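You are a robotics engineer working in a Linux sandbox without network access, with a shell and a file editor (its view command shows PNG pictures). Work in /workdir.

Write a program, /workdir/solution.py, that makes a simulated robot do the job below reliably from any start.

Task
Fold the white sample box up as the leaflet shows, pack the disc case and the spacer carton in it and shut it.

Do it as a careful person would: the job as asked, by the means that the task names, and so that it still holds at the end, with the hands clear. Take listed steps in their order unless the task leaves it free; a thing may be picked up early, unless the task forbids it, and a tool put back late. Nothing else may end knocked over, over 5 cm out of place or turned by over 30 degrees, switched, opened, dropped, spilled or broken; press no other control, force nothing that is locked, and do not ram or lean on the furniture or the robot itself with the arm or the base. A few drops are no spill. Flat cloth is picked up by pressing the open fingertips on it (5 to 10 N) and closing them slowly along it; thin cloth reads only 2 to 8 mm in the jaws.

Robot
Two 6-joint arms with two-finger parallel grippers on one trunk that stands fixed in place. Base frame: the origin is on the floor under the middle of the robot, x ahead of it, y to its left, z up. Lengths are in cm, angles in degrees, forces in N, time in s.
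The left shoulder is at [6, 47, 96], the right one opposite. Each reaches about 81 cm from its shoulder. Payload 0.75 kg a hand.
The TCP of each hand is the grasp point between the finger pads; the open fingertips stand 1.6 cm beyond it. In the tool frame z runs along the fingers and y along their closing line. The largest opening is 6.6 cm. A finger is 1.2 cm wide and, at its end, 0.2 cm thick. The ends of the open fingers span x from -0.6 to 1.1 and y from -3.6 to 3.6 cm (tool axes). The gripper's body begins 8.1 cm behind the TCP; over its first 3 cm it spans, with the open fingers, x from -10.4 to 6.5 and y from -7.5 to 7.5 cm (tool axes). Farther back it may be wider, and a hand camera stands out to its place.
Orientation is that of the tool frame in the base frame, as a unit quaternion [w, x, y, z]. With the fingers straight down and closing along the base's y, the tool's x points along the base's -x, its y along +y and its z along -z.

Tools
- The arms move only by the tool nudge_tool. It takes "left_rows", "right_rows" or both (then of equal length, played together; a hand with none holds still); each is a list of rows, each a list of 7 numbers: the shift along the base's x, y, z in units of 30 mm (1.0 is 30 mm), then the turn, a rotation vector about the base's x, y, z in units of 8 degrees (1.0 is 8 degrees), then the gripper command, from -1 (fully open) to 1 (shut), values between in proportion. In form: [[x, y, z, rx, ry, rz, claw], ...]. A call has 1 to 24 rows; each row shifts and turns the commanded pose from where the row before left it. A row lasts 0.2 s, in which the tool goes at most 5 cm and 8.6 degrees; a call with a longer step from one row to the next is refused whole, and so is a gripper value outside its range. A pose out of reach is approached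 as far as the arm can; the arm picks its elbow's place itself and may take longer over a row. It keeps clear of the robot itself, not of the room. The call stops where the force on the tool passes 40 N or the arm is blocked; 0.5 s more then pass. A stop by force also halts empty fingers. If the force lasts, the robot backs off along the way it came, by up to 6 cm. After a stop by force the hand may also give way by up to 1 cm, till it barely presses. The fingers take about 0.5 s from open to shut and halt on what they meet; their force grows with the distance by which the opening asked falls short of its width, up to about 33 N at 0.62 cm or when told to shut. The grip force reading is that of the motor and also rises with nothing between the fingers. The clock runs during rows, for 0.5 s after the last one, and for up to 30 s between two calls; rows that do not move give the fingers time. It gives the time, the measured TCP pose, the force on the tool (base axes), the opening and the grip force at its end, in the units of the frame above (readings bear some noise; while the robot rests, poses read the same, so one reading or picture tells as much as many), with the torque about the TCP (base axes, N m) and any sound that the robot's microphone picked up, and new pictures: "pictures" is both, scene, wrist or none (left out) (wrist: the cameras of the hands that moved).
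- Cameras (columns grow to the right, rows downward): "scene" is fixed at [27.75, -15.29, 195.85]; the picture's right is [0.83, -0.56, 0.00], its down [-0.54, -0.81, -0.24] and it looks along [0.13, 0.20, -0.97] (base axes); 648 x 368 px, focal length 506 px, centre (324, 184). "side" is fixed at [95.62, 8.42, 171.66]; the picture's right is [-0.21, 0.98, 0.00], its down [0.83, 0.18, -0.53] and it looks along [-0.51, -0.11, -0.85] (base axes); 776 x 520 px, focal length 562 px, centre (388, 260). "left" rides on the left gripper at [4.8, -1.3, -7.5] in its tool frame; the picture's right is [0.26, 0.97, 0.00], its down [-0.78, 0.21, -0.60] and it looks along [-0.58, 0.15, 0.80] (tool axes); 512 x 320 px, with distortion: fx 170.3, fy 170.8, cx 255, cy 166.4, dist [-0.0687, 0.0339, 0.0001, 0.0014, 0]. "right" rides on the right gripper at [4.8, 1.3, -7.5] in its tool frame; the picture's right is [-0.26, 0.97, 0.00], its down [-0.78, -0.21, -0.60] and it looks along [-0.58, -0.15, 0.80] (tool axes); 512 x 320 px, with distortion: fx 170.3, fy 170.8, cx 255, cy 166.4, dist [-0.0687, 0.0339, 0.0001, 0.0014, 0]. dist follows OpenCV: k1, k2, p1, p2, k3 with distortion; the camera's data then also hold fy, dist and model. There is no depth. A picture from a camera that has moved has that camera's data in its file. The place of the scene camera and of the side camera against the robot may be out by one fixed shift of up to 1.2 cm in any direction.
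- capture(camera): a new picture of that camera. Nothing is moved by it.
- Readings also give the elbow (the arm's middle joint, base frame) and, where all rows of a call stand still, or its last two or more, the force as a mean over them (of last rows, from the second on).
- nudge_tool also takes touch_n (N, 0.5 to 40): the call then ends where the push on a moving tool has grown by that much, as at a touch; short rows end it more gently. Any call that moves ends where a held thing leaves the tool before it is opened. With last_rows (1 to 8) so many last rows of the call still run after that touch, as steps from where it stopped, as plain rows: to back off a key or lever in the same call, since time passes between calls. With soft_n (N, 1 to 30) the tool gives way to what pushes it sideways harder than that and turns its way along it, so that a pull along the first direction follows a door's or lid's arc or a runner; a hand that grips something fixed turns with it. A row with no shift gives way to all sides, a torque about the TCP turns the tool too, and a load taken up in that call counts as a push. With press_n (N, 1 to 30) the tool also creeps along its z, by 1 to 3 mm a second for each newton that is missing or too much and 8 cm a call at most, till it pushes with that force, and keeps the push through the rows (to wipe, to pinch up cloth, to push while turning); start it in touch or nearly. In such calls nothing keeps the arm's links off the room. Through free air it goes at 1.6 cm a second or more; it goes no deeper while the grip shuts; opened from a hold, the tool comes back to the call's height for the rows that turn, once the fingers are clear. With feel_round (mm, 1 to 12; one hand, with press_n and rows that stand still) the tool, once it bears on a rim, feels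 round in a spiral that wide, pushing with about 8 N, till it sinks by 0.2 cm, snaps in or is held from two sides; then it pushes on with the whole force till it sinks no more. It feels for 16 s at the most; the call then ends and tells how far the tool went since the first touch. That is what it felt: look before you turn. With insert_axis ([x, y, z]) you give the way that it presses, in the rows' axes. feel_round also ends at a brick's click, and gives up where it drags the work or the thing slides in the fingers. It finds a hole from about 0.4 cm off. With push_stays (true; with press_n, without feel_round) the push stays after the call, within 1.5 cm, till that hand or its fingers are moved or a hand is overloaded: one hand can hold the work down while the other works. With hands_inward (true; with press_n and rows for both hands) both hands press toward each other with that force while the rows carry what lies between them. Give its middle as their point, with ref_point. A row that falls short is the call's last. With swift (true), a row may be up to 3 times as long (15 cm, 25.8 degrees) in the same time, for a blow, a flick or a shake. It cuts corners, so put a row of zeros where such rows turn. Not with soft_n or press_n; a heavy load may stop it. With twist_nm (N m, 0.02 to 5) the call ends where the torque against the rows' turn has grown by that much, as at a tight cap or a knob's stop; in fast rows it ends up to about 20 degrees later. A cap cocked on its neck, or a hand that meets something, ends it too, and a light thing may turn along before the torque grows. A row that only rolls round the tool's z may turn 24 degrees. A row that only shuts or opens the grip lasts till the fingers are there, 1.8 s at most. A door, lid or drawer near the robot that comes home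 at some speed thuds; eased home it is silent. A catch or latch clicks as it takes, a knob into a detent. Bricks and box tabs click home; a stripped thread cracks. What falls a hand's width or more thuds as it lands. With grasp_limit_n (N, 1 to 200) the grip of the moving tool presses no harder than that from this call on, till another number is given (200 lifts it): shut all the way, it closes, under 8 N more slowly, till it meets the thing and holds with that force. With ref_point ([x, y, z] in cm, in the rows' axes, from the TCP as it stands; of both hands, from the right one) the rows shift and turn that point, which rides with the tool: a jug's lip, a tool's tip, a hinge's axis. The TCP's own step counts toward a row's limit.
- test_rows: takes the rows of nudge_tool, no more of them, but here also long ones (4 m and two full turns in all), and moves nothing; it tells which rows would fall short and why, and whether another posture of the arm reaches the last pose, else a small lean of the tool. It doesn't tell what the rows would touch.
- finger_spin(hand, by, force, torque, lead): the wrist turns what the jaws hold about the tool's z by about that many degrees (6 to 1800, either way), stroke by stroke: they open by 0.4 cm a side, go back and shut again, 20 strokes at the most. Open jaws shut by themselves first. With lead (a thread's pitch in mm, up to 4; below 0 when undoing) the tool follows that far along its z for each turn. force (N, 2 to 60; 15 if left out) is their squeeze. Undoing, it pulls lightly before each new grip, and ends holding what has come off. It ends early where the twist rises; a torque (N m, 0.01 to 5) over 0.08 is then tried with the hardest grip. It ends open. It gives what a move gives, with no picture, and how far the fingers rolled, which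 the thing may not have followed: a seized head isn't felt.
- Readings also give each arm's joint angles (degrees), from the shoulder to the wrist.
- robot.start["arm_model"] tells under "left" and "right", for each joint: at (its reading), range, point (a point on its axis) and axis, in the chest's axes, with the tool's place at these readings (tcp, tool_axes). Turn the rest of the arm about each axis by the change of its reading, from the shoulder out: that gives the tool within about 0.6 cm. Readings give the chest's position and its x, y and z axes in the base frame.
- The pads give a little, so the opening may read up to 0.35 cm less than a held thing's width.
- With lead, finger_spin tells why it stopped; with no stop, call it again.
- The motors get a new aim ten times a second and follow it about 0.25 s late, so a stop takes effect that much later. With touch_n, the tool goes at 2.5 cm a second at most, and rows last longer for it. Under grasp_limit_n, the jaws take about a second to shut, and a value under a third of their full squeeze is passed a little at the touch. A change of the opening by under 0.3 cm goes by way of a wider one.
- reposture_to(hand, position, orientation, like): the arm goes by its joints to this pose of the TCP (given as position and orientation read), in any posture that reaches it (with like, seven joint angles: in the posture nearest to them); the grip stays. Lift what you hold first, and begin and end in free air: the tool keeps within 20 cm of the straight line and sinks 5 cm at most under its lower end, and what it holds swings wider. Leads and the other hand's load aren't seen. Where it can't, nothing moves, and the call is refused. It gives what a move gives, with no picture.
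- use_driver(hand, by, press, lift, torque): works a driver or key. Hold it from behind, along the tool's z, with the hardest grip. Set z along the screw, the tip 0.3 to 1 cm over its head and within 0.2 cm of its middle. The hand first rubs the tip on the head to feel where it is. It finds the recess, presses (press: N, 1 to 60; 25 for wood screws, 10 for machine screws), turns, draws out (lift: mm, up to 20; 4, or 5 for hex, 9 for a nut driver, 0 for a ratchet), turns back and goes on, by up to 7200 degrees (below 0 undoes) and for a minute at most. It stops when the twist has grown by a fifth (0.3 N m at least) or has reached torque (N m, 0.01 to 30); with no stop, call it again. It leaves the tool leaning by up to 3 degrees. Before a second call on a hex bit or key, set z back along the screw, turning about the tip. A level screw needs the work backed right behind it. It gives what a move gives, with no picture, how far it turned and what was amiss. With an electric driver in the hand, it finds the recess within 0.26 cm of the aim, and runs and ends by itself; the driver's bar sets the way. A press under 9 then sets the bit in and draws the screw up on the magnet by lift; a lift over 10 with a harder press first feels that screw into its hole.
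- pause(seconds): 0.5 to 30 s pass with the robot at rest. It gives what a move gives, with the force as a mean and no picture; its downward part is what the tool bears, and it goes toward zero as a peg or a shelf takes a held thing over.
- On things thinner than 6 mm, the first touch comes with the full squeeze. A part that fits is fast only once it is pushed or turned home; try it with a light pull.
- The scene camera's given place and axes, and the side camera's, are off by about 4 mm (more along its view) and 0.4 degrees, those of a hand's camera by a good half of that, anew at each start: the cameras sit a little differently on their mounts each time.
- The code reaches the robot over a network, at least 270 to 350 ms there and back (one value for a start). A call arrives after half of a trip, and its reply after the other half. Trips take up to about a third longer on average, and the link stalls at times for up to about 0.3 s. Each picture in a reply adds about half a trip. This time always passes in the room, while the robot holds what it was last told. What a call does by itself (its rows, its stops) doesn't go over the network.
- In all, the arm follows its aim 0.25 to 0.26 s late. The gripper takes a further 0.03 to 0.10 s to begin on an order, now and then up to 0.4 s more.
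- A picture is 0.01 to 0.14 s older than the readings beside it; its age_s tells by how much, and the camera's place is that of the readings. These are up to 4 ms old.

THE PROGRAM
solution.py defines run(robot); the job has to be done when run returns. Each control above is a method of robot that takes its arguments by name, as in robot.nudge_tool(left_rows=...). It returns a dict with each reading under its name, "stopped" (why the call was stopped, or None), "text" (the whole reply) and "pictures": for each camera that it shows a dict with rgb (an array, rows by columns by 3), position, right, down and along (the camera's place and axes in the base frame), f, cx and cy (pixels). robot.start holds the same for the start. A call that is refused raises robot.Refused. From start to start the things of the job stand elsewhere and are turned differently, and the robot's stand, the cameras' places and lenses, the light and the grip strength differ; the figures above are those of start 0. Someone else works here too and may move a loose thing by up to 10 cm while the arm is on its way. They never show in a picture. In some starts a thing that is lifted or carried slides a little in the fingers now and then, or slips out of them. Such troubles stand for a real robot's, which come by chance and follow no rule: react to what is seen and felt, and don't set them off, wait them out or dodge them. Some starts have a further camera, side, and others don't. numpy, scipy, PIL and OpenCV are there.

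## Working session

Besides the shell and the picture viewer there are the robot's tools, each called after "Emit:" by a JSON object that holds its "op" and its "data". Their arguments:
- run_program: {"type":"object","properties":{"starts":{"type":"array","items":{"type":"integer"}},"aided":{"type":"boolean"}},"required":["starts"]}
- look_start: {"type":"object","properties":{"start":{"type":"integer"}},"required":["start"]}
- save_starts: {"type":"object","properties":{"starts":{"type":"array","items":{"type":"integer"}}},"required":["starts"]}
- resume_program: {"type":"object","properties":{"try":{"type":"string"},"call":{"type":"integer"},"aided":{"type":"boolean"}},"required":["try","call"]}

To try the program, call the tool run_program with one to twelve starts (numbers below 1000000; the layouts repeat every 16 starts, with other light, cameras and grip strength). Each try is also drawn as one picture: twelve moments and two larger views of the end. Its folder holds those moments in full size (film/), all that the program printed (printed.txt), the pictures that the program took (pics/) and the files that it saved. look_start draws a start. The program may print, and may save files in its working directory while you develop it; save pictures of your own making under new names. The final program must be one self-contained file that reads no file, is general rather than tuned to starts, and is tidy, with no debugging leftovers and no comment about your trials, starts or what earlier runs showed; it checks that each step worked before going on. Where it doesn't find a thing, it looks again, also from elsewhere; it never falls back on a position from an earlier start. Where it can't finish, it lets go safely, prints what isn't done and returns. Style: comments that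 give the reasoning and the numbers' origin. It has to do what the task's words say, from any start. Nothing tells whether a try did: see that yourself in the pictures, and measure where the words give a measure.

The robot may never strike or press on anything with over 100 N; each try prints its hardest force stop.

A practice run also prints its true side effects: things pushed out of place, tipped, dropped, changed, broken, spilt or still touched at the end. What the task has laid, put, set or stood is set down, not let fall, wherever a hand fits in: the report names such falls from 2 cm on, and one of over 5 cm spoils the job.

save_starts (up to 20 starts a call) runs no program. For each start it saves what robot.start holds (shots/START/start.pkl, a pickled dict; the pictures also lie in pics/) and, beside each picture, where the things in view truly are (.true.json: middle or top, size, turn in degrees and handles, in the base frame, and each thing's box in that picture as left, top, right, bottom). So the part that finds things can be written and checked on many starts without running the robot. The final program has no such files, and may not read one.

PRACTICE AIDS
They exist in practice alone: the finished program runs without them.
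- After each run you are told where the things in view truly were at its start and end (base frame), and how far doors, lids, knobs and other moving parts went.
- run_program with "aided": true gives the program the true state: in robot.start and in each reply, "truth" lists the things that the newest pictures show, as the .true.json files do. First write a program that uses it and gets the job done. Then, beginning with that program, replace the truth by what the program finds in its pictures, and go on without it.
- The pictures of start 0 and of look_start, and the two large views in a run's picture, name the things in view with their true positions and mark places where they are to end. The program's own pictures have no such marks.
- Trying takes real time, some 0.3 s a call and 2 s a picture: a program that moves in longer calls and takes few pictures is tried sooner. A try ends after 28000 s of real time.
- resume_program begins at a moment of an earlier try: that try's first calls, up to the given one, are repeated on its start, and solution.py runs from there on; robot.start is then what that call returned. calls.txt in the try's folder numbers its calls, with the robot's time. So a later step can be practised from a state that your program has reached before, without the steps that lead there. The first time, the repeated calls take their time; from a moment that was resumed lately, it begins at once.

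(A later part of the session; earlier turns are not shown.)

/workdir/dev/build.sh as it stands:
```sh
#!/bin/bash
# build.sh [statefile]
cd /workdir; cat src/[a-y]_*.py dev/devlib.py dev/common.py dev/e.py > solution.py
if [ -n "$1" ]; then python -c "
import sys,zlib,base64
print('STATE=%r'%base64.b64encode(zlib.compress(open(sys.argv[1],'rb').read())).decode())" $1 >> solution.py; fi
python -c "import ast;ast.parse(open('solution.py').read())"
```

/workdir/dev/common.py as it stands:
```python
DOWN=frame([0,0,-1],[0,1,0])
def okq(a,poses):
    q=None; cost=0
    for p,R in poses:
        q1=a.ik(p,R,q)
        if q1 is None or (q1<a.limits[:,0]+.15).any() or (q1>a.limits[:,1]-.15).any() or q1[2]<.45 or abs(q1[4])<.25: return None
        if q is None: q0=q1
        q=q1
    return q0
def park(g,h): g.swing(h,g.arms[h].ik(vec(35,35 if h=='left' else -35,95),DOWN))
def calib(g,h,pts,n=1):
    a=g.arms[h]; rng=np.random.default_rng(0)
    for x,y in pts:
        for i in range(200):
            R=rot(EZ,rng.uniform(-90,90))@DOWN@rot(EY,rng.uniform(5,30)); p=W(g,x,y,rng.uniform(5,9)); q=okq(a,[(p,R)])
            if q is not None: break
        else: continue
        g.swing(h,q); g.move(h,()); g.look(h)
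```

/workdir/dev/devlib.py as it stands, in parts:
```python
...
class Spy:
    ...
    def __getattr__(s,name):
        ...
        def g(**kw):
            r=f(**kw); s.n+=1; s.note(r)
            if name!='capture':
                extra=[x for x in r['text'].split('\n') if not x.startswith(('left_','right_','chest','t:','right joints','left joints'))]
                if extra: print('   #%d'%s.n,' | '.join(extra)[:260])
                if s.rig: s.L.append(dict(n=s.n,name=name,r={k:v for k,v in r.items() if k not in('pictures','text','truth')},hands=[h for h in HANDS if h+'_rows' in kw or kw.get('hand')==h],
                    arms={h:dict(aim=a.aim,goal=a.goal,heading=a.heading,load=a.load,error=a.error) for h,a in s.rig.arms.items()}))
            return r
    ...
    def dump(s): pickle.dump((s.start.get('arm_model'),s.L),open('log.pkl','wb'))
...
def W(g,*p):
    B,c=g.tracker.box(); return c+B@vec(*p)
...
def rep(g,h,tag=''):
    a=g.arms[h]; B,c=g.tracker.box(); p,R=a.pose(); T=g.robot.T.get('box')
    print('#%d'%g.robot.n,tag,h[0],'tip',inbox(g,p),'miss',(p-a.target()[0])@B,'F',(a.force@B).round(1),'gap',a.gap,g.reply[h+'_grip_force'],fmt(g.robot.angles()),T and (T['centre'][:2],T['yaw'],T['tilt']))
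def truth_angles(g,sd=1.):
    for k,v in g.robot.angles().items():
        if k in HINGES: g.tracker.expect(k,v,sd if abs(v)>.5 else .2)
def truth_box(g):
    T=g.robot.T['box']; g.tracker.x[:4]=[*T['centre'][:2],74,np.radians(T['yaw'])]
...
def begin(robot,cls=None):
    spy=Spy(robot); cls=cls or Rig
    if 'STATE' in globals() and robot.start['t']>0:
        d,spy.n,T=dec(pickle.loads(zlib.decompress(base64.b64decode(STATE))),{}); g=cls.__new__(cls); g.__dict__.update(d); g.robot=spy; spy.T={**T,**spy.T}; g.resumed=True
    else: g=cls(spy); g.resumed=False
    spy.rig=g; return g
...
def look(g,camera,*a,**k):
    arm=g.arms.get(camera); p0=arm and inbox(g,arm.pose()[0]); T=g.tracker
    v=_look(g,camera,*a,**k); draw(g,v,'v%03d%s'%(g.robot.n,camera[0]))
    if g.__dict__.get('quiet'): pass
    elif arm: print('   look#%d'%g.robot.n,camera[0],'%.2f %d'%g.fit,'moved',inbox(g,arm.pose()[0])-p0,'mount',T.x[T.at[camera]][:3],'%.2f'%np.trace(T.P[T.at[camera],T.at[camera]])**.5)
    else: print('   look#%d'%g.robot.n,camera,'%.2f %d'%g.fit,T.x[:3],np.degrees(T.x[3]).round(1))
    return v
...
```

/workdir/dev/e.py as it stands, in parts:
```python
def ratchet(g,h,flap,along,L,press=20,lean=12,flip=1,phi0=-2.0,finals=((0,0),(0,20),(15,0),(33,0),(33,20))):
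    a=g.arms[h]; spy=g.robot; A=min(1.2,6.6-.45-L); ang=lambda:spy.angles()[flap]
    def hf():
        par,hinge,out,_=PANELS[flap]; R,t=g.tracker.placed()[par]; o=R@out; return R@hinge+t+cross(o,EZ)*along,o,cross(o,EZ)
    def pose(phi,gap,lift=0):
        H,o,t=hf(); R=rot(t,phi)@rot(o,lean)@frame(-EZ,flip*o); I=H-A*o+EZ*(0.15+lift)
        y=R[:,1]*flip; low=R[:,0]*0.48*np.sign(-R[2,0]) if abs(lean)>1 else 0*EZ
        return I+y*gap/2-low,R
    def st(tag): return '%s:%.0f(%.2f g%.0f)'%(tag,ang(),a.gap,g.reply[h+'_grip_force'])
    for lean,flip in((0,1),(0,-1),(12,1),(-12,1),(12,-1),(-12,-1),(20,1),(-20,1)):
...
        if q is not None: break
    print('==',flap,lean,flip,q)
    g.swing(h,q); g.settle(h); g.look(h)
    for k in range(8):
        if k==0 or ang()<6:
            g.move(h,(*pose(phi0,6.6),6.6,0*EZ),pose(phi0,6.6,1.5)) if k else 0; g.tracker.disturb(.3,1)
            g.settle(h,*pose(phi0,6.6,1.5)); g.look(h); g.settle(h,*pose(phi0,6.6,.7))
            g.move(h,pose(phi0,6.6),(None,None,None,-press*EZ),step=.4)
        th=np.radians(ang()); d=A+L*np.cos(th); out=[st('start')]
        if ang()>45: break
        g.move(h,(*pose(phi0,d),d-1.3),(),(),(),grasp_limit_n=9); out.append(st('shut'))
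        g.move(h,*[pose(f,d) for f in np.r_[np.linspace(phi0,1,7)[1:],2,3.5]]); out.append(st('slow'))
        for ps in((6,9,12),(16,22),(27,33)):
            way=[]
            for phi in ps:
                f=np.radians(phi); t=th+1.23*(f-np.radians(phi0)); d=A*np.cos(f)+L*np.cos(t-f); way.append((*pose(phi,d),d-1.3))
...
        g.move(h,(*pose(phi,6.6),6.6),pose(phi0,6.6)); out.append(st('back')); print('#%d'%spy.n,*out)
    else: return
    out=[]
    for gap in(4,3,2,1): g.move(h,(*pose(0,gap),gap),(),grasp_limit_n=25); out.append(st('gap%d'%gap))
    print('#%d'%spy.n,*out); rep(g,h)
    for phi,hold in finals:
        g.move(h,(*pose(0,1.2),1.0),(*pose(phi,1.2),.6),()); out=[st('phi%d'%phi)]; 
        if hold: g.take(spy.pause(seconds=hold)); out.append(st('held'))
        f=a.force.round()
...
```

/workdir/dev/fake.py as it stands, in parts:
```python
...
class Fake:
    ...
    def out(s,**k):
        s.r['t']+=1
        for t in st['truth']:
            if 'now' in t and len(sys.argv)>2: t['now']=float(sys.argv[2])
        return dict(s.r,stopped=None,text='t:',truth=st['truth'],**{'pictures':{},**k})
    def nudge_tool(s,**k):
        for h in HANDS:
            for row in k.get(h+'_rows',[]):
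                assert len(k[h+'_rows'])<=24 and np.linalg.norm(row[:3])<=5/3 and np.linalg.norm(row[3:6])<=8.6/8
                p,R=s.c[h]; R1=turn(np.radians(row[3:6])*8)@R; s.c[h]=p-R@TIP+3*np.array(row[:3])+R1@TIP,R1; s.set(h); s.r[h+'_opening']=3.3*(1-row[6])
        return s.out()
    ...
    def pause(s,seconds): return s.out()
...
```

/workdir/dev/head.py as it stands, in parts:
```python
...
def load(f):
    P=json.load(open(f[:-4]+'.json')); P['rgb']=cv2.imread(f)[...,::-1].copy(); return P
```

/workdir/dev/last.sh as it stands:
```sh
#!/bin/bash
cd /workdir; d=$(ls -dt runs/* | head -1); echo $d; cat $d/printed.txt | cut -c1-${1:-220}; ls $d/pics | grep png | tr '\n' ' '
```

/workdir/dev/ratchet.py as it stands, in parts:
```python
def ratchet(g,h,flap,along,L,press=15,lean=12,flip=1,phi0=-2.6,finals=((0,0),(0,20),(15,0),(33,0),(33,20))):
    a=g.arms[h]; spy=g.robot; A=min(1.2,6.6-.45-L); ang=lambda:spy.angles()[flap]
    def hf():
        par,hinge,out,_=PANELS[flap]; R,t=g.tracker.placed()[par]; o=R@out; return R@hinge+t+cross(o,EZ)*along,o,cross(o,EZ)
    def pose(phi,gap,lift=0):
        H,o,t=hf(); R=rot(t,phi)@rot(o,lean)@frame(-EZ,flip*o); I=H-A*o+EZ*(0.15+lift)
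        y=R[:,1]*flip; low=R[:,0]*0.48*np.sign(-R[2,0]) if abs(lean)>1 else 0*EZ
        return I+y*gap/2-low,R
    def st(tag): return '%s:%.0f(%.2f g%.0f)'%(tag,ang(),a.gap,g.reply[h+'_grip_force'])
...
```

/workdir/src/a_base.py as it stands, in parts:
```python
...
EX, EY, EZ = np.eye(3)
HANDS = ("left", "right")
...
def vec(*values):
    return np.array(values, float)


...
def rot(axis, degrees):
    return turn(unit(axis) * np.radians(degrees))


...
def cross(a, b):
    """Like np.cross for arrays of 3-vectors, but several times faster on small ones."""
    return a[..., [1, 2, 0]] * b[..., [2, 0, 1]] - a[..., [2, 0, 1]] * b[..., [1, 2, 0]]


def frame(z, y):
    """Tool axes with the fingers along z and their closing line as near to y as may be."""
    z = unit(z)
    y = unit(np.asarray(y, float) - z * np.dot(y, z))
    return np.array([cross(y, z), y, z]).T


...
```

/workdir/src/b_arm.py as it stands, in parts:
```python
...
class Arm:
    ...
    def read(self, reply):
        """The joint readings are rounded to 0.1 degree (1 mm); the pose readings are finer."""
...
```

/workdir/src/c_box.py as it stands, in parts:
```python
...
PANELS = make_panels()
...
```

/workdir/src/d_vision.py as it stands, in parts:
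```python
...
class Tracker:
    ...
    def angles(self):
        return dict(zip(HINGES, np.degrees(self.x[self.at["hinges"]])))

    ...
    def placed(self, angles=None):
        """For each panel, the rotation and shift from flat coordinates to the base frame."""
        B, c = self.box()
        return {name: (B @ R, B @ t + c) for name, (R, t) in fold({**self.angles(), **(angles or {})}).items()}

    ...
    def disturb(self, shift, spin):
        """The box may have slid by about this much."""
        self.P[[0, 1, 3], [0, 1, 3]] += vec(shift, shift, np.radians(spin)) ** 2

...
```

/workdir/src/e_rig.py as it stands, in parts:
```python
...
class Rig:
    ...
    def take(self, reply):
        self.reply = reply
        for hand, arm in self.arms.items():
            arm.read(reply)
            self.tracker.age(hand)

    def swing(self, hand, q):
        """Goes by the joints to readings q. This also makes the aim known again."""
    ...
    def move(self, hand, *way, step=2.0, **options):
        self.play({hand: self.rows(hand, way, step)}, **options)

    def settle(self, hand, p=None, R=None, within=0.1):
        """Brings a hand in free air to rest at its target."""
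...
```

Emit:
{"op": "run_program", "data": {"starts": [12], "aided": true}}

```text
start 12: the program crashed; ended at 339 s after 211 calls; force stops 1, the hardest at 40 N; side effects: flatbox lid is still touched; picture: runs/019_start12/film.png
truly, at the start (base frame, cm): white sample box middle [34.5, 3.1, 74.1], turned -12.0 degrees; disc case middle [27.3, -31.9, 75.1], turned -112.0 degrees; white sample box inside top [34.6, 3.3, 74.3], turned -12.0 degrees; spacer carton middle [40.0, -34.6, 75.1], turned 139.0 degrees; white sample box front wall middle [32.2, -8.4, 74.1], turned to -0.0 degrees (shut 90.0, open 0.0); white sample box left side middle [23.1, 5.5, 74.1], turned to 0.0 degrees (shut 90.0, open 0.0); white sample box left front ear middle [20.7, -6.0, 74.1], turned to -0.0 degrees (shut 90.0, open 0.0); white sample box wall top middle [31.6, -11.2, 74.1], turned to -0.0 degrees (shut 90.0, open 0.0); white sample box inner wall middle [31.0, -14.0, 74.1], turned to -0.0 degrees (shut 90.0, open 0.0); white sample box right side middle [46.0, 0.7, 74.1], turned to 0.0 degrees (shut 90.0, open 0.0); white sample box back wall middle [36.9, 14.6, 74.1], turned to -0.0 degrees (shut 90.0, open 0.0); white sample box right front ear middle [43.6, -10.8, 74.1], turned to -0.0 degrees (shut 90.0, open 0.0); white sample box left back ear middle [25.4, 16.9, 74.1], turned to 0.0 degrees (shut 90.0, open 0.0); white sample box right back ear middle [48.4, 12.2, 74.1], turned to 0.0 degrees (shut 90.0, open 0.0); white sample box lid middle [39.2, 25.6, 74.1], turned to 0.0 degrees (shut 90.0, open 0.0); white sample box left lid wing middle [28.8, 28.1, 74.1], turned to 0.0 degrees (shut 90.0, open 0.0)
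truly, at the end (base frame, cm): white sample box middle [38.7, 1.4, 74.2], turned -9.0 degrees; disc case middle [27.3, -31.9, 75.1], turned -112.0 degrees; white sample box inside top [38.7, 1.6, 74.3], turned -9.0 degrees; spacer carton middle [40.0, -34.6, 75.1], turned 139.0 degrees; white sample box left lid wing middle [32.0, 26.1, 74.7], turned to 16.7 degrees (shut 90.0, open 0.0); white sample box lid middle [42.4, 24.0, 74.1], turned to 0.2 degrees (shut 90.0, open 0.0); white sample box left back ear middle [29.0, 14.8, 74.2], turned to 0.5 degrees (shut 90.0, open 0.0); white sample box lid flap middle [44.2, 34.6, 74.2], turned to 0.2 degrees (shut 90.0, open 0.0); white sample box back wall middle [40.6, 13.0, 74.2], turned to -0.3 degrees (shut 90.0, open 0.0); white sample box right lid wing middle [53.0, 22.6, 74.2], turned to 0.2 degrees (shut 90.0, open 0.0); white sample box left side middle [27.1, 3.3, 74.2], turned to 0.3 degrees (shut 90.0, open 0.0); white sample box right back ear middle [52.1, 11.0, 74.2], turned to 0.2 degrees (shut 90.0, open 0.0); white sample box inner wall middle [35.8, -15.8, 74.2], turned to -0.0 degrees (shut 90.0, open 0.0); white sample box wall top middle [36.3, -13.0, 74.2], turned to -0.1 degrees (shut 90.0, open 0.0); white sample box right side middle [50.2, -0.5, 74.2], turned to 0.1 degrees (shut 90.0, open 0.0); white sample box front wall middle [36.8, -10.2, 74.2], turned to 0.1 degrees (shut 90.0, open 0.0)
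truly, parts that move: white sample box front wall turns from 90 (shut) to 0 (open) degrees: -0 at the start, -0 to 0.4 on the way, 0.1 at the end; white sample box left side turns from 90 (shut) to 0 (open) degrees: 0 at the start, -0.3 to 5.1 on the way, 0.3 at the end; white sample box left front ear turns from 90 (shut) to 0 (open) degrees: -0 at the start, -0 to 0.6 on the way, 0.6 at the end; white sample box wall top turns from 90 (shut) to 0 (open) degrees: -0 at the start, -0.1 to -0 on the way, -0.1 at the end; white sample box inner wall turns from 90 (shut) to 0 (open) degrees: -0 at the start, -0 to -0 on the way, -0 at the end; white sample box right side turns from 90 (shut) to 0 (open) degrees: 0 at the start, 0 to 0.1 on the way, 0.1 at the end; white sample box back wall turns from 90 (shut) to 0 (open) degrees: -0 at the start, -0.3 to 0.1 on the way, -0.3 at the end; white sample box right front ear turns from 90 (shut) to 0 (open) degrees: -0 at the start, -0 to 0.4 on the way, 0.3 at the end
ut:0(4.83 g0) slow:0(4.78 g0) phi12:0(4.80 g0) phi22:0(4.70 g0) phi33:0(4.55 g0) back:0(6.55 g0)
   #68 left hand out of reach, approached as far as the arm can: row 3 (row 3: the arm would meet the robot's body; short by 0.9 cm and 1.0 degrees)
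#74 start:0(6.55 g0) shut:-0(4.95 g2) slow:0(4.83 g0) phi12:0(4.83 g0) phi22:0(4.78 g0) phi33:0(4.53 g0) back:0(6.60 g0)
#92 start:0(6.58 g0) shut:0(4.97 g2) slow:5(4.92 g2) phi12:1(4.85 g0) phi22:1(4.75 g0) phi33:1(4.55 g0) back:1(6.58 g0)
#110 start:1(6.50 g0) shut:0(5.20 g0) slow:0(4.88 g0) phi12:0(4.88 g0) phi22:0(4.65 g0) phi33:0(4.67 g0) back:0(6.58 g0)
#128 start:0(6.53 g0) shut:0(5.00 g2) slow:5(4.95 g1) phi12:1(4.88 g0) phi22:1(4.65 g0) phi33:1(4.60 g0) back:1(6.60 g0)
#146 start:1(6.55 g0) shut:1(4.95 g1) slow:5(4.95 g1) phi12:1(4.90 g0) phi22:1(4.75 g0) phi33:1(4.47 g0) back:1(6.55 g0)
#164 start:-0(6.50 g0) shut:-0(4.90 g2) slow:0(4.80 g0) phi12:0(4.75 g0) phi22:0(4.70 g0) phi33:0(4.58 g0) back:0(6.55 g0)
== left wing 0 1 [ 0.69  0.23  2.18 -0.03  0.71  2.11]
#185 start:0(6.58 g0) shut:0(5.53 g8) slow:1(4.25 g2) phi12:1(4.15 g0) phi22:1(4.12 g0) phi33:1(3.88 g0) back:1(6.50 g0)
#198 start:1(6.53 g0) shut:1(5.40 g8) slow:8(5.38 g8) phi12:3(4.75 g0) phi22:3(4.00 g0) phi33:3(4.00 g0) back:3(6.45 g0)
   #211 stops so far: 1, the hardest at 40 N | stopped in row 4 (left hand): the force on the tool passed its limit at 40 N (the readings are from after the stop); the commanded pose is now the measured one
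Traceback (most recent call last):
  File "solution.py", line 822, in run
    ratchet(g,h,'left wing',0,4.32,finals=((33,0),(33,20)))
    ~~~~~~~^^^^^^^^^^^^^^^^^^^^^^^^^^^^^^^^^^^^^^^^^^^^^^^^
  File "solution.py", line 801, in ratchet
    g.move(h,*way,grasp_limit_n=15); out.append(st('phi%d'%phi))
    ~~~~~~^^^^^^^^^^^^^^^^^^^^^^^^^
  File "solution.py", line 656, in move
    self.play({hand: self.rows(hand, way, step)}, **options)
    ~~~~~~~~~^^^^^^^^^^^^^^^^^^^^^^^^^^^^^^^^^^^^^^^^^^^^^^^
  File "solution.py", line 653, in play
    raise Failed("the arm was stopped: " + self.reply["stopped"])
<run_path>.Failed: the arm was stopped: stopped in row 4 (left hand): the force on the tool passed its limit at 40 N (the readings are from after the stop); the commanded pose is now the measured one
```

```bash
cd /workdir; python -c "
import pickle
am,L=pickle.load(open('runs/019_start12/log.pkl','rb'))
for l in L:
    if 22<l['n']<40 or l['n']>190: r=l['r']; print(l['n'],r['left_position'],r['left_force'],r['left_opening'],r['left_grip_force'])
"; ls runs/019*/film
```

```text
23 [24.09, 8.44, 77.34] [-0.6, 3.8, -0.2] 6.58 0.0
24 [24.1, 8.43, 77.34] [-0.2, 2.4, -0.1] 6.58 0.1
25 [24.11, 8.41, 77.35] [-0.9, 2.0, 0.1] 6.58 0.0
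26 [24.13, 8.4, 77.38] [-0.5, 2.2, 0.0] 6.6 0.1
28 [24.09, 8.32, 76.35] [0.5, -0.7, -0.5] 6.6 0.0
29 [24.13, 8.26, 76.48] [1.3, 0.1, -0.1] 6.58 0.0
30 [24.08, 8.43, 76.55] [0.5, 1.0, 0.0] 6.6 0.0
31 [24.07, 8.39, 76.55] [-0.1, 0.6, -0.5] 6.6 0.0
32 [24.17, 8.21, 76.36] [-0.6, 3.6, 8.4] 6.6 0.1
33 [24.16, 8.19, 76.34] [-0.7, 3.4, 10.9] 5.0 0.1
34 [24.18, 8.12, 76.35] [-0.3, 1.5, 13.4] 4.9 0.0
35 [24.06, 8.0, 76.43] [-3.4, 1.2, 6.1] 4.8 0.0
36 [24.54, 7.72, 76.89] [-4.2, 2.2, 6.8] 4.6 0.0
37 [24.98, 7.46, 77.39] [-6.4, 3.4, 11.9] 4.78 0.1
38 [24.77, 7.93, 76.62] [6.4, -4.2, 8.8] 6.6 0.1
39 [24.35, 7.1, 78.96] [0.4, -0.8, -0.9] 6.6 0.2
191 [31.76, 26.57, 76.49] [-0.1, 0.1, -0.7] 6.58 0.1
192 [31.81, 26.6, 75.8] [-3.4, 0.7, 22.2] 6.53 0.0
193 [32.36, 26.49, 75.87] [-0.1, 0.7, 20.6] 5.4 7.9
194 [32.48, 26.34, 76.16] [-0.4, 0.9, 20.2] 5.38 8.3
195 [32.92, 26.12, 76.59] [1.1, -2.5, 12.9] 4.75 0.2
196 [33.24, 26.02, 76.87] [-0.7, -3.0, 15.3] 4.0 0.0
197 [33.73, 25.85, 77.22] [-3.7, -0.6, 17.4] 4.0 0.0
198 [31.36, 26.77, 75.88] [-7.5, 5.0, 23.1] 6.45 0.1
199 [31.79, 26.41, 77.28] [1.1, -1.0, 0.2] 6.6 0.1
200 [31.87, 26.59, 77.36] [-0.6, 0.4, 0.2] 6.6 0.0
202 [31.34, 26.66, 76.52] [0.2, 0.1, -0.8] 6.6 0.0
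203 [31.31, 26.79, 76.42] [-0.8, 0.8, -0.9] 6.6 0.1
204 [31.51, 26.71, 76.59] [0.1, 0.6, -1.5] 6.6 0.1
205 [31.4, 26.77, 76.52] [-0.3, 0.3, -0.4] 6.6 0.0
206 [31.54, 26.74, 75.82] [-0.3, -0.5, 18.0] 6.55 0.1
207 [32.05, 26.65, 75.87] [0.1, 0.3, 20.1] 5.5 7.9
208 [32.17, 26.5, 76.18] [-0.3, -0.2, 18.2] 5.47 7.0
209 [32.44, 26.27, 76.62] [-0.8, -0.1, 18.2] 5.4 12.9
210 [32.77, 26.05, 77.08] [-5.5, 1.9, 19.5] 5.0 11.1
211 [33.03, 25.94, 77.29] [1.4, -0.9, -0.3] 3.95 0.0
00_0s.png
01_22s.png
02_39s.png
03_62s.png
04_85s.png
05_103s.png
06_131s.png
07_155s.png
08_193s.png
09_241s.png
10_282s.png
11_339s.png
```

View /workdir/runs/019_start12/film.png

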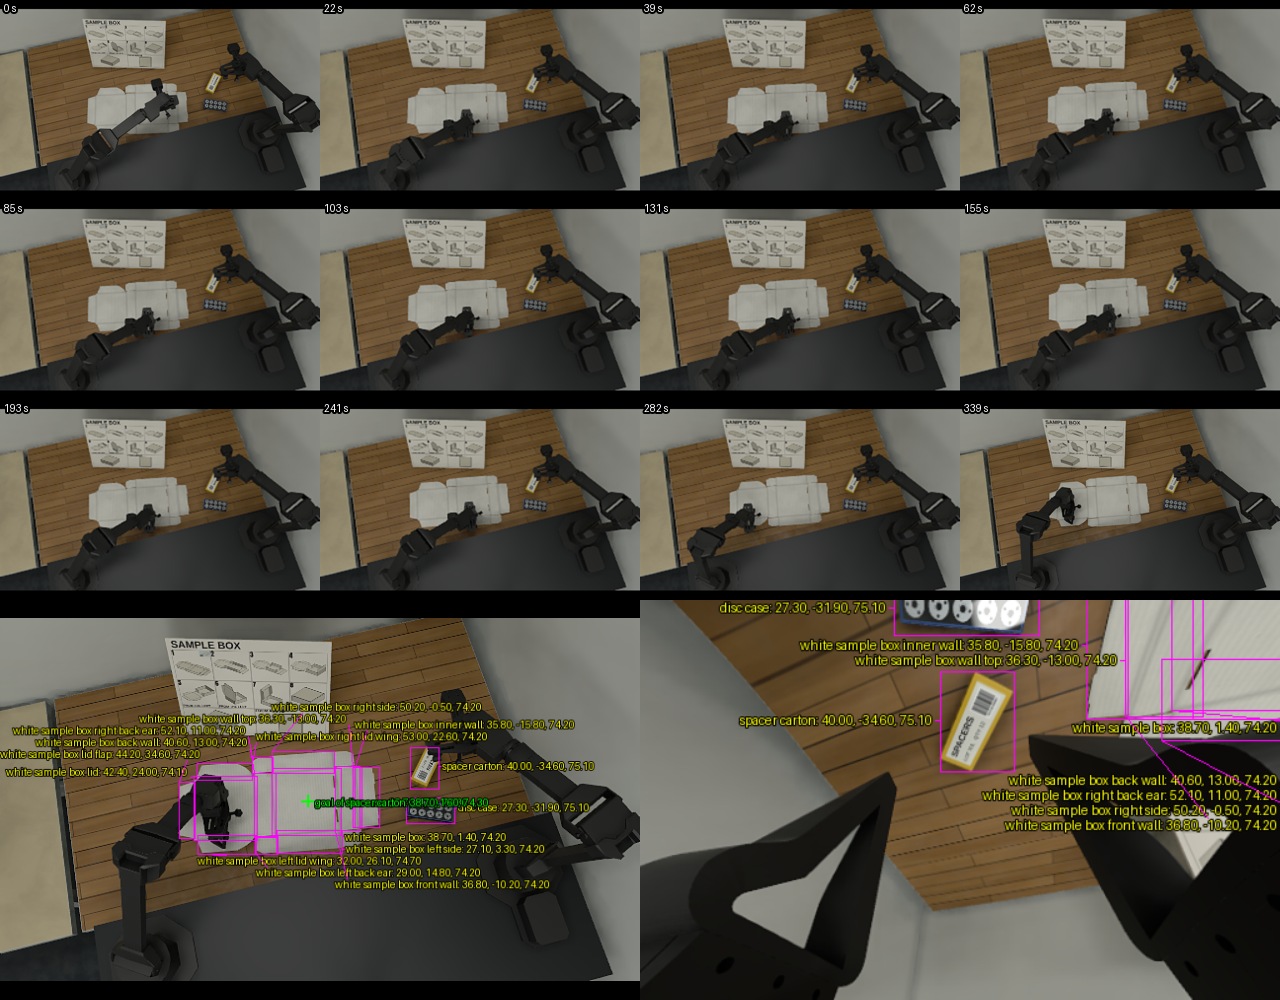

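```bash
cd /workdir; python - <<'E'
s=open('dev/e.py').read()
s=s.replace("press=20,","press=15,").replace("d-1.3),(),(),(),grasp_limit_n=9)","0),(),(),(),grasp_limit_n=10)").replace("way.append((*pose(phi,d),d-1.3))","way.append(pose(phi,d))").replace("g.move(h,*way,grasp_limit_n=15)","g.move(h,*way,step=1)")
s=s.replace("g.move(h,(*pose(phi0,d),0),","g.move(h,(None,None,0),pose(phi0,d),")
s=s.replace("def st(tag): return '%s:%.0f(%.2f g%.0f)'%(tag,ang(),a.gap,g.reply[h+'_grip_force'])","def st(tag): return '%s:%.0f(%.2f g%.0f F%.0f)'%(tag,ang(),a.gap,g.reply[h+'_grip_force'],np.linalg.norm(a.force))")
s=s.replace("out.append(st('shut'))","out.append(st('shut')); A=max(.2,min(A0,a.gap+.25-L*np.cos(th))); d=a.gap").replace("ang=lambda","A0=A; ang=lambda").replace("        if k==0 or ang()<6:","        A=A0\n        if 1:")
s=s.replace("g.move(h,(*pose(phi,6.6),6.6),pose(phi0,6.6))","g.move(h,(*pose(phi,6.6),6.6),pose(phi0,6.6),step=1)")
s=s.replace("            g.move(h,*way,step=1); out.append(st('phi%d'%phi))","            if a.gap<A+L*np.cos(th)-1.5: break\n            g.move(h,*way,step=1); out.append(st('phi%d'%phi))").replace("        for ps in","        phi=3.5\n        for ps in")
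open('dev/e.py','w').write(s)
E
dev/build.sh; python dev/fake.py 13 | grep -v '^#' | tail
```

```text
== left side 20 1 [0.87 0.53 1.69 0.31 0.63 2.26]
== left wing 0 1 [ 0.6   0.27  2.11 -0.03  0.74  2.25]
```

Emit:
{"op": "run_program", "data": {"starts": [13], "aided": true}}

```text
start 13: the program crashed; ended at 125 s after 62 calls; force stops 1, the hardest at 43 N; side effects: none; picture: runs/020_start13/film.png
truly, at the start (base frame, cm): white sample box middle [47.1, 4.7, 74.1], turned 3.0 degrees; disc case middle [39.6, -33.0, 75.1], turned -32.0 degrees; white sample box inside top [47.1, 4.9, 74.3], turned 3.0 degrees; spacer carton middle [52.2, -33.0, 75.1], turned 98.0 degrees; white sample box left side middle [35.4, 4.2, 74.1], turned to 0.0 degrees (shut 90.0, open 0.0); white sample box left back ear middle [34.9, 15.8, 74.1], turned to 0.0 degrees (shut 90.0, open 0.0); white sample box left front ear middle [36.0, -7.6, 74.1], turned to -0.0 degrees (shut 90.0, open 0.0); white sample box back wall middle [46.6, 16.4, 74.1], turned to -0.0 degrees (shut 90.0, open 0.0); white sample box front wall middle [47.7, -7.0, 74.1], turned to -0.0 degrees (shut 90.0, open 0.0); white sample box inner wall middle [47.9, -12.7, 74.1], turned to -0.0 degrees (shut 90.0, open 0.0); white sample box wall top middle [47.8, -9.9, 74.1], turned to -0.0 degrees (shut 90.0, open 0.0); white sample box left lid wing middle [35.4, 27.5, 74.1], turned to 0.0 degrees (shut 90.0, open 0.0); white sample box right side middle [58.8, 5.2, 74.1], turned to 0.0 degrees (shut 90.0, open 0.0); white sample box lid middle [46.1, 27.6, 74.1], turned to 0.0 degrees (shut 90.0, open 0.0); white sample box right back ear middle [58.3, 16.9, 74.1], turned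 to 0.0 degrees (shut 90.0, open 0.0); white sample box right front ear middle [59.3, -6.5, 74.1], turned to -0.0 degrees (shut 90.0, open 0.0)
truly, at the end (base frame, cm): white sample box middle [46.7, 4.9, 74.2], turned 2.0 degrees; disc case middle [39.6, -33.0, 75.1], turned -32.0 degrees; white sample box inside top [46.7, 5.1, 74.3], turned 2.0 degrees; spacer carton middle [52.2, -33.0, 75.1], turned 98.0 degrees; white sample box left side middle [35.0, 4.6, 74.2], turned to 0.1 degrees (shut 90.0, open 0.0); white sample box left back ear middle [34.7, 16.2, 74.2], turned to 0.5 degrees (shut 90.0, open 0.0); white sample box back wall middle [46.4, 16.6, 74.2], turned to 0.1 degrees (shut 90.0, open 0.0); white sample box left front ear middle [35.4, -7.2, 74.2], turned to 0.7 degrees (shut 90.0, open 0.0); white sample box front wall middle [47.1, -6.8, 74.2], turned to 0.6 degrees (shut 90.0, open 0.0); white sample box left lid wing middle [35.4, 27.8, 74.2], turned to 0.1 degrees (shut 90.0, open 0.0); white sample box wall top middle [47.2, -9.7, 74.2], turned to -0.0 degrees (shut 90.0, open 0.0); white sample box lid middle [46.1, 27.8, 74.2], turned to -0.1 degrees (shut 90.0, open 0.0); white sample box right side middle [58.5, 5.2, 74.2], turned to -0.0 degrees (shut 90.0, open 0.0); white sample box inner wall middle [47.2, -12.6, 74.2], turned to -0.0 degrees (shut 90.0, open 0.0); white sample box right back ear middle [58.1, 16.9, 74.2], turned to 0.0 degrees (shut 90.0, open 0.0); white sample box right front ear middle [58.8, -6.5, 74.2], turned to 0.1 degrees (shut 90.0, open 0.0)
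truly, parts that move: white sample box left side turns from 90 (shut) to 0 (open) degrees: 0 at the start, 0 to 6.1 on the way, 0.1 at the end; white sample box left back ear turns from 90 (shut) to 0 (open) degrees: 0 at the start, 0 to 0.5 on the way, 0.5 at the end; white sample box left front ear turns from 90 (shut) to 0 (open) degrees: -0 at the start, -0 to 0.7 on the way, 0.7 at the end; white sample box back wall turns from 90 (shut) to 0 (open) degrees: -0 at the start, -0 to 0.1 on the way, 0.1 at the end; white sample box front wall turns from 90 (shut) to 0 (open) degrees: -0 at the start, -0 to 0.6 on the way, 0.6 at the end; white sample box inner wall turns from 90 (shut) to 0 (open) degrees: -0 at the start, -0 to -0 on the way, -0 at the end; white sample box wall top turns from 90 (shut) to 0 (open) degrees: -0 at the start, -0 to -0 on the way, -0 at the end; white sample box left lid wing turns from 90 (shut) to 0 (open) degrees: 0 at the start, 0 to 0.1 on the way, 0.1 at the end
== left side 20 1 [0.86 0.53 1.7  0.32 0.64 2.24]
#25 start:0(6.56 g0 F14) shut:0(5.08 g9 F20) slow:6(4.96 g9 F16) phi12:0(2.72 g0 F11) back:0(6.60 g0 F18)
#37 start:0(6.56 g0 F14) shut:0(4.96 g8 F21) slow:6(4.96 g8 F17) phi12:0(3.04 g0 F9) back:0(6.56 g0 F18)
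#49 start:0(6.56 g0 F17) shut:0(5.20 g9 F20) slow:6(5.20 g9 F15) phi12:0(3.36 g2 F14) back:0(6.56 g1 F18)
   #62 stops so far: 1, the hardest at 43 N | stopped in row 4 (left hand): the force on the tool passed its limit at 43 N (the readings are from after the stop); the commanded pose is now the measured one
Traceback (most recent call last):
  File "solution.py", line 824, in run
    ratchet(g,h,'left side',2,5.11)
    ~~~~~~~^^^^^^^^^^^^^^^^^^^^^^^^
  File "solution.py", line 805, in ratchet
    g.move(h,(*pose(phi,6.6),6.6),pose(phi0,6.6),step=1); out.append(st('back')); print('#%d'%spy.n,*out)
    ~~~~~~^^^^^^^^^^^^^^^^^^^^^^^^^^^^^^^^^^^^^^^^^^^^^^
  File "solution.py", line 656, in move
    self.play({hand: self.rows(hand, way, step)}, **options)
    ~~~~~~~~~^^^^^^^^^^^^^^^^^^^^^^^^^^^^^^^^^^^^^^^^^^^^^^^
  File "solution.py", line 653, in play
    raise Failed("the arm was stopped: " + self.reply["stopped"])
<run_path>.Failed: the arm was stopped: stopped in row 4 (left hand): the force on the tool passed its limit at 43 N (the readings are from after the stop); the commanded pose is now the measured one
```

```bash
cd /workdir; dev/last.sh 260 | head -14
```

```text
runs/020_start13
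== left side 20 1 [0.86 0.53 1.7  0.32 0.64 2.24]
#25 start:0(6.56 g0 F14) shut:0(5.08 g9 F20) slow:6(4.96 g9 F16) phi12:0(2.72 g0 F11) back:0(6.60 g0 F18)
#37 start:0(6.56 g0 F14) shut:0(4.96 g8 F21) slow:6(4.96 g8 F17) phi12:0(3.04 g0 F9) back:0(6.56 g0 F18)
#49 start:0(6.56 g0 F17) shut:0(5.20 g9 F20) slow:6(5.20 g9 F15) phi12:0(3.36 g2 F14) back:0(6.56 g1 F18)
   #62 stops so far: 1, the hardest at 43 N | stopped in row 4 (left hand): the force on the tool passed its limit at 43 N (the readings are from after the stop); the commanded pose is now the measured one
Traceback (most recent call last):
  File "solution.py", line 824, in run
    ratchet(g,h,'left side',2,5.11)
    ~~~~~~~^^^^^^^^^^^^^^^^^^^^^^^^
```

```bash
cd /workdir; cat > dev/e.py <<'E'
def ratchet(g,h,flap,along,L,press=13,grip=12,phi0=-2.0,finals=((0,0),(0,20),(15,0),(33,0),(33,20)),leans=(0,)):
    a=g.arms[h]; spy=g.robot; A=min(1.2,6.6-.45-L); ang=lambda:spy.angles()[flap]
    def hf():
        par,hinge,out,_=PANELS[flap]; R,t=g.tracker.placed()[par]; o=R@out; return R@hinge+t+cross(o,EZ)*along,o,cross(o,EZ)
    def pose(phi,gap,lift=0):
        H,o,t=hf(); R=rot(t,phi)@rot(o,lean)@frame(-EZ,flip*o); I=H-A*o+EZ*(0.15+lift)
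        y=R[:,1]*flip; low=R[:,0]*0.48*np.sign(-R[2,0]) if abs(lean)>1 else 0*EZ
        return I+y*gap/2-low,R
    def st(tag): return '%s:%.0f(%.2f g%.0f F%.0f)'%(tag,ang(),a.gap,g.reply[h+'_grip_force'],np.linalg.norm(a.force))
    for lean,flip in[(l,f) for l in leans for f in(1,-1)]:
        q=okq(a,[pose(phi0,6.6,6),pose(0,6.6),pose(15,6),pose(33,1)])
        if q is not None: break
    print('==',flap,lean,flip,q)
    g.swing(h,q); g.settle(h); g.look(h)
    for k in range(9):
        g.settle(h,*pose(phi0,6.6,1.5)); g.look(h); g.settle(h,*pose(phi0,6.6,.7))
        g.move(h,pose(phi0,6.6),(None,None,None,-press*EZ),step=.4)
        th=np.radians(ang()); d=A+L*np.cos(th); out=[st('start')]
        if ang()>45: break
        g.move(h,(None,None,0),pose(phi0,d),(),(),(),grasp_limit_n=grip); out.append(st('shut')); d=a.gap
        g.move(h,pose(0,d),pose(3,d),*[pose(f,d*(1-.1*(f/33)**2)) for f in(10,17,24,30)],(None,None,6.6)); phi=30; out.append(st('up'))
        g.move(h,(None,None,None,0*EZ),pose(phi,6.6,1.5),pose(phi0,6.6,1.5)); out.append(st('back')); print('#%d'%spy.n,*out); g.tracker.disturb(.3,1); truth_angles(g)
    else: return
    out=[]
    for gap in(4,3,2,1): g.move(h,(*pose(0,gap),gap),(),grasp_limit_n=25); out.append(st('gap%d'%gap))
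    print('#%d'%spy.n,*out); rep(g,h)
    for phi,hold in finals:
        g.move(h,(*pose(0,1.2),1.0),(*pose(phi,1.2),.6),(),step=1); out=[st('phi%d'%phi)]; 
        if hold: g.take(spy.pause(seconds=hold)); out.append(st('held'))
        g.move(h,(*pose(0,1.2),1.2),(*pose(0,5.5),5.5),step=.5); out.append(st('open'))
        for s in(3,10): g.take(spy.pause(seconds=s)); out.append('+%ds %.1f'%(s,ang()))
        print('#%d'%spy.n,*out)
    g.move(h,(None,None,None,0*EZ),pose(0,5.5,7),(None,None,6.6)); rep(g,h,'away'); truth_angles(g); g.tracker.disturb(.5,2); g.look(h)
def attempt(g,h,f,*a,**k):
    try: f(g,h,*a,**k)
    except Failed as e:
        print(str(e)[:80]); arm=g.arms[h]; p,R=arm.pose(); g.take(g.robot.nudge_tool(**{h+'_rows':[[0,0,0,0,0,0,-1]]*3+[[0,0,1,0,0,0,-1]]*3})); arm.opening=6.6; g.swing(h,arm.q); g.tracker.disturb(1,3); truth_angles(g)
def run(robot):
    g=begin(robot); g.quiet=1; spy=g.robot; truth_box(g)
    try:
        for h in HANDS: park(g,h)
        g.look('scene'); h='left'
        calib(g,h,[(0,14),(8,10),(-6,10),(0,25)])
        attempt(g,h,ratchet,'left wing',0,4.32)
        attempt(g,h,ratchet,'tuck',0,4.31,finals=((33,0),))
        attempt(g,h,ratchet,'left side',2,5.11,leans=(20,),grip=8,finals=((15,0),(33,0)))
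        a=g.arms[h]; p=W(g,2,14,0); g.swing(h,okq(a,[(p+12*EZ,DOWN)])); g.move(h,(p+EZ,None,0)); g.move(h,(p+.3*EZ,),(None,None,None,-12*EZ),step=.5)
        g.move(h,(p+vec(-7,4,.3),)); rep(g,h); g.move(h,(None,None,None,0*EZ),(p+vec(-7,4,15),))
        for i in range(3): g.take(spy.pause(seconds=30)); rep(g,h)
    finally: spy.dump()
E
dev/build.sh; python dev/fake.py 13 | grep -v '^#' | tail
```

```text
== left wing 0 1 [ 0.6   0.27  2.11 -0.03  0.74  2.25]
== tuck 0 1 [0.2  0.41 1.86 0.04 0.86 0.22]Traceback (most recent call last):
  File "/workdir/dev/fake.py", line 32, in <module>
    run(Fake())
    ~~~^^^^^^^^
  File "<string>", line 818, in run
  File "<string>", line 808, in attempt
  File "<string>", line 791, in ratchet
  File "<string>", line 775, in <lambda>
KeyError: 'tuck'
```

Emit:
{"op": "run_program", "data": {"starts": [13], "aided": true}}

```text
start 13: the program ran to its end; ended at 356 s after 134 calls; force stops 3, the hardest at 44 N; side effects: none; picture: runs/021_start13/film.png
truly, at the start (base frame, cm): white sample box middle [47.1, 4.7, 74.1], turned 3.0 degrees; disc case middle [39.6, -33.0, 75.1], turned -32.0 degrees; white sample box inside top [47.1, 4.9, 74.3], turned 3.0 degrees; spacer carton middle [52.2, -33.0, 75.1], turned 98.0 degrees; white sample box left side middle [35.4, 4.2, 74.1], turned to 0.0 degrees (shut 90.0, open 0.0); white sample box left back ear middle [34.9, 15.8, 74.1], turned to 0.0 degrees (shut 90.0, open 0.0); white sample box left front ear middle [36.0, -7.6, 74.1], turned to -0.0 degrees (shut 90.0, open 0.0); white sample box back wall middle [46.6, 16.4, 74.1], turned to -0.0 degrees (shut 90.0, open 0.0); white sample box front wall middle [47.7, -7.0, 74.1], turned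 to -0.0 degrees (shut 90.0, open 0.0); white sample box inner wall middle [47.9, -12.7, 74.1], turned to -0.0 degrees (shut 90.0, open 0.0); white sample box wall top middle [47.8, -9.9, 74.1], turned to -0.0 degrees (shut 90.0, open 0.0); white sample box left lid wing middle [35.4, 27.5, 74.1], turned to 0.0 degrees (shut 90.0, open 0.0); white sample box right side middle [58.8, 5.2, 74.1], turned to 0.0 degrees (shut 90.0, open 0.0); white sample box lid middle [46.1, 27.6, 74.1], turned to 0.0 degrees (shut 90.0, open 0.0); white sample box right back ear middle [58.3, 16.9, 74.1], turned to 0.0 degrees (shut 90.0, open 0.0); white sample box right front ear middle [59.3, -6.5, 74.1], turned to -0.0 degrees (shut 90.0, open 0.0)
truly, at the end (base frame, cm): white sample box middle [44.8, 6.3, 74.2], turned 4.0 degrees; disc case middle [39.6, -33.0, 75.1], turned -32.0 degrees; white sample box inside top [44.8, 6.4, 74.3], turned 4.0 degrees; spacer carton middle [52.2, -33.0, 75.1], turned 98.0 degrees; white sample box back wall middle [44.1, 18.0, 74.2], turned to -0.0 degrees (shut 90.0, open 0.0); white sample box lid middle [43.3, 29.1, 74.1], turned to 0.0 degrees (shut 90.0, open 0.0); white sample box left back ear middle [32.4, 17.1, 74.4], turned to 0.3 degrees (shut 90.0, open 0.0); white sample box left lid wing middle [32.6, 28.8, 74.2], turned to 1.6 degrees (shut 90.0, open 0.0); white sample box right back ear middle [55.7, 18.7, 74.2], turned to 0.2 degrees (shut 90.0, open 0.0); white sample box right lid wing middle [54.0, 30.2, 74.2], turned to 0.5 degrees (shut 90.0, open 0.0); white sample box lid flap middle [42.6, 39.8, 74.7], turned to 16.5 degrees (shut 90.0, open 0.0); white sample box left side middle [33.2, 5.5, 74.4], turned to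 6.3 degrees (shut 90.0, open 0.0); white sample box right side middle [56.5, 7.0, 74.2], turned to 0.2 degrees (shut 90.0, open 0.0); white sample box front wall middle [45.6, -5.4, 74.2], turned to 0.0 degrees (shut 90.0, open 0.0); white sample box left front ear middle [34.0, -6.2, 74.4], turned to -0.0 degrees (shut 90.0, open 0.0); white sample box inner wall middle [46.0, -11.2, 74.2], turned to -0.0 degrees (shut 90.0, open 0.0)
truly, parts that move: white sample box left side turns from 90 (shut) to 0 (open) degrees: 0 at the start, 0 to 6.3 on the way, 6.3 at the end; white sample box left back ear turns from 90 (shut) to 0 (open) degrees: 0 at the start, 0 to 0.3 on the way, 0.3 at the end; white sample box left front ear turns from 90 (shut) to 0 (open) degrees: -0 at the start, -0 to -0 on the way, -0 at the end; white sample box back wall turns from 90 (shut) to 0 (open) degrees: -0 at the start, -0.2 to 0.2 on the way, -0 at the end; white sample box front wall turns from 90 (shut) to 0 (open) degrees: -0 at the start, -0 to 0.3 on the way, 0 at the end; white sample box inner wall turns from 90 (shut) to 0 (open) degrees: -0 at the start, -0 to -0 on the way, -0 at the end; white sample box wall top turns from 90 (shut) to 0 (open) degrees: -0 at the start, -0 to -0 on the way, -0 at the end; white sample box left lid wing turns from 90 (shut) to 0 (open) degrees: 0 at the start, 0 to 1.6 on the way, 1.6 at the end
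st at 44 N
   #97 stops so far: 2, the hardest at 44 N
   #99 stops so far: 2, the hardest at 44 N
   #100 stops so far: 2, the hardest at 44 N
   #101 stops so far: 2, the hardest at 44 N
   #102 stops so far: 2, the hardest at 44 N
   #103 stops so far: 2, the hardest at 44 N
#103 start:0(6.56 g0 F15) shut:0(5.76 g6 F15) up:0(6.32 g0 F25) back:0(6.60 g0 F2)
   #104 stops so far: 2, the hardest at 44 N
   #105 stops so far: 2, the hardest at 44 N
   #106 stops so far: 2, the hardest at 44 N
   #108 stops so far: 2, the hardest at 44 N
   #109 stops so far: 2, the hardest at 44 N
   #110 stops so far: 2, the hardest at 44 N
   #111 stops so far: 2, the hardest at 44 N
   #112 stops so far: 2, the hardest at 44 N
   #113 stops so far: 2, the hardest at 44 N
   #114 stops so far: 2, the hardest at 44 N
   #115 stops so far: 2, the hardest at 44 N
#115 start:0(6.60 g0 F15) shut:0(5.52 g5 F18) up:0(6.28 g0 F27) back:0(6.60 g0 F3)
   #116 stops so far: 2, the hardest at 44 N
   #117 stops so far: 2, the hardest at 44 N
   #119 stops so far: 2, the hardest at 44 N
   #120 stops so far: 2, the hardest at 44 N
   #121 stops so far: 2, the hardest at 44 N
   #122 stops so far: 2, the hardest at 44 N
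   #123 stops so far: 2, the hardest at 44 N
   #124 stops so far: 3, the hardest at 44 N | stopped in row 9 (left hand): the force on the tool passed its limit at 40 N (the readings are from after the stop); the commanded pose is now the measured one
the arm was stopped: stopped in row 9 (left hand): the force on the tool passed 
   #125 stops so far: 3, the hardest at 44 N
   #126 stops so far: 3, the hardest at 44 N
   #127 stops so far: 3, the hardest at 44 N
   #128 stops so far: 3, the hardest at 44 N
   #129 stops so far: 3, the hardest at 44 N
   #130 stops so far: 3, the hardest at 44 N
#130  l tip [-4.6  18.17  0.4 ] miss [ 0.25 -0.06  0.1 ] F [ 2.  -2.6  9.4] gap 0.0 24.0 LS=6 LW=2 tuck=16 ([44.9, 6.2], 4.0, 0)
   #131 stops so far: 3, the hardest at 44 N
   #132 stops so far: 3, the hardest at 44 N
#132  l tip [-4.81 18.44 15.05] miss [0.04 0.2  0.05] F [ 0.4 -0.  -0.1] gap 0.0 24.2 LS=6 LW=2 tuck=16 ([44.8, 6.3], 4.0, 0)
   #133 stops so far: 3, the hardest at 44 N
#133  l tip [-4.82 18.42 15.1 ] miss [0.03 0.18 0.1 ] F [-0.2  0.1 -0.6] gap 0.0 24.2 LS=6 LW=2 tuck=16 ([44.8, 6.3], 4.0, 0)
   #134 stops so far: 3, the hardest at 44 N
#134  l tip [-4.82 18.42 15.12] miss [0.04 0.18 0.12] F [ 0.9 -0.9 -0.7] gap 0.0 24.3 LS=6 LW=2 tuck=16 ([44.8, 6.3], 4.0, 0)
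```

```bash
cd /workdir; dev/last.sh 260 | head -24
```

```text
runs/021_start13
== left wing 0 1 [ 0.59  0.26  2.11 -0.03  0.74  2.23]
   #30 stops so far: 1, the hardest at 44 N | stopped in row 9 (left hand): the force on the tool passed its limit at 44 N (the readings are from after the stop); the commanded pose is now the measured one
the arm was stopped: stopped in row 9 (left hand): the force on the tool passed 
   #31 stops so far: 1, the hardest at 44 N
   #32 stops so far: 1, the hardest at 44 N
== tuck 0 1 [0.19 0.42 1.85 0.04 0.87 0.21]
   #33 stops so far: 1, the hardest at 44 N
   #34 stops so far: 1, the hardest at 44 N
   #35 stops so far: 1, the hardest at 44 N
   #36 stops so far: 1, the hardest at 44 N
   #38 stops so far: 1, the hardest at 44 N
   #39 stops so far: 1, the hardest at 44 N
   #40 stops so far: 1, the hardest at 44 N
   #42 stops so far: 1, the hardest at 44 N
   #43 stops so far: 1, the hardest at 44 N
   #44 stops so far: 1, the hardest at 44 N
   #45 stops so far: 1, the hardest at 44 N
   #46 stops so far: 1, the hardest at 44 N
   #47 stops so far: 1, the hardest at 44 N
   #48 stops so far: 1, the hardest at 44 N
#48 start:0(6.60 g0 F10) shut:1(4.48 g9 F11) up:4(6.20 g0 F32) back:4(6.60 g0 F1)
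   #49 stops so far: 1, the hardest at 44 N
   #50 stops so far: 1, the hardest at 44 N
```

```bash
cd /workdir; sed -i "s/'chest','t:',/'chest','t:','stops so far',/" dev/devlib.py; grep -v 'stops so' runs/021*/printed.txt | cut -c1-200
```

```text
== left wing 0 1 [ 0.59  0.26  2.11 -0.03  0.74  2.23]
the arm was stopped: stopped in row 9 (left hand): the force on the tool passed 
== tuck 0 1 [0.19 0.42 1.85 0.04 0.87 0.21]
#48 start:0(6.60 g0 F10) shut:1(4.48 g9 F11) up:4(6.20 g0 F32) back:4(6.60 g0 F1)
#60 start:4(6.60 g0 F15) shut:4(5.00 g10 F15) up:12(6.24 g0 F30) back:12(6.60 g0 F1)
#68 start:12(6.60 g0 F9) shut:14(4.04 g11 F18) up:15(6.12 g0 F36) back:15(6.56 g0 F1)
#79 start:15(6.56 g0 F15) shut:16(3.96 g12 F17) up:15(6.16 g0 F34) back:15(6.56 g0 F1)
the arm was stopped: stopped in row 8 (left hand): the force on the tool passed 
== left side 20 1 [0.87 0.55 1.67 0.31 0.65 2.24]
#103 start:0(6.56 g0 F15) shut:0(5.76 g6 F15) up:0(6.32 g0 F25) back:0(6.60 g0 F2)
#115 start:0(6.60 g0 F15) shut:0(5.52 g5 F18) up:0(6.28 g0 F27) back:0(6.60 g0 F3)
the arm was stopped: stopped in row 9 (left hand): the force on the tool passed 
#130  l tip [-4.6  18.17  0.4 ] miss [ 0.25 -0.06  0.1 ] F [ 2.  -2.6  9.4] gap 0.0 24.0 LS=6 LW=2 tuck=16 ([44.9, 6.2], 4.0, 0)
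#132  l tip [-4.81 18.44 15.05] miss [0.04 0.2  0.05] F [ 0.4 -0.  -0.1] gap 0.0 24.2 LS=6 LW=2 tuck=16 ([44.8, 6.3], 4.0, 0)
#133  l tip [-4.82 18.42 15.1 ] miss [0.03 0.18 0.1 ] F [-0.2  0.1 -0.6] gap 0.0 24.2 LS=6 LW=2 tuck=16 ([44.8, 6.3], 4.0, 0)
#134  l tip [-4.82 18.42 15.12] miss [0.04 0.18 0.12] F [ 0.9 -0.9 -0.7] gap 0.0 24.3 LS=6 LW=2 tuck=16 ([44.8, 6.3], 4.0, 0)
```

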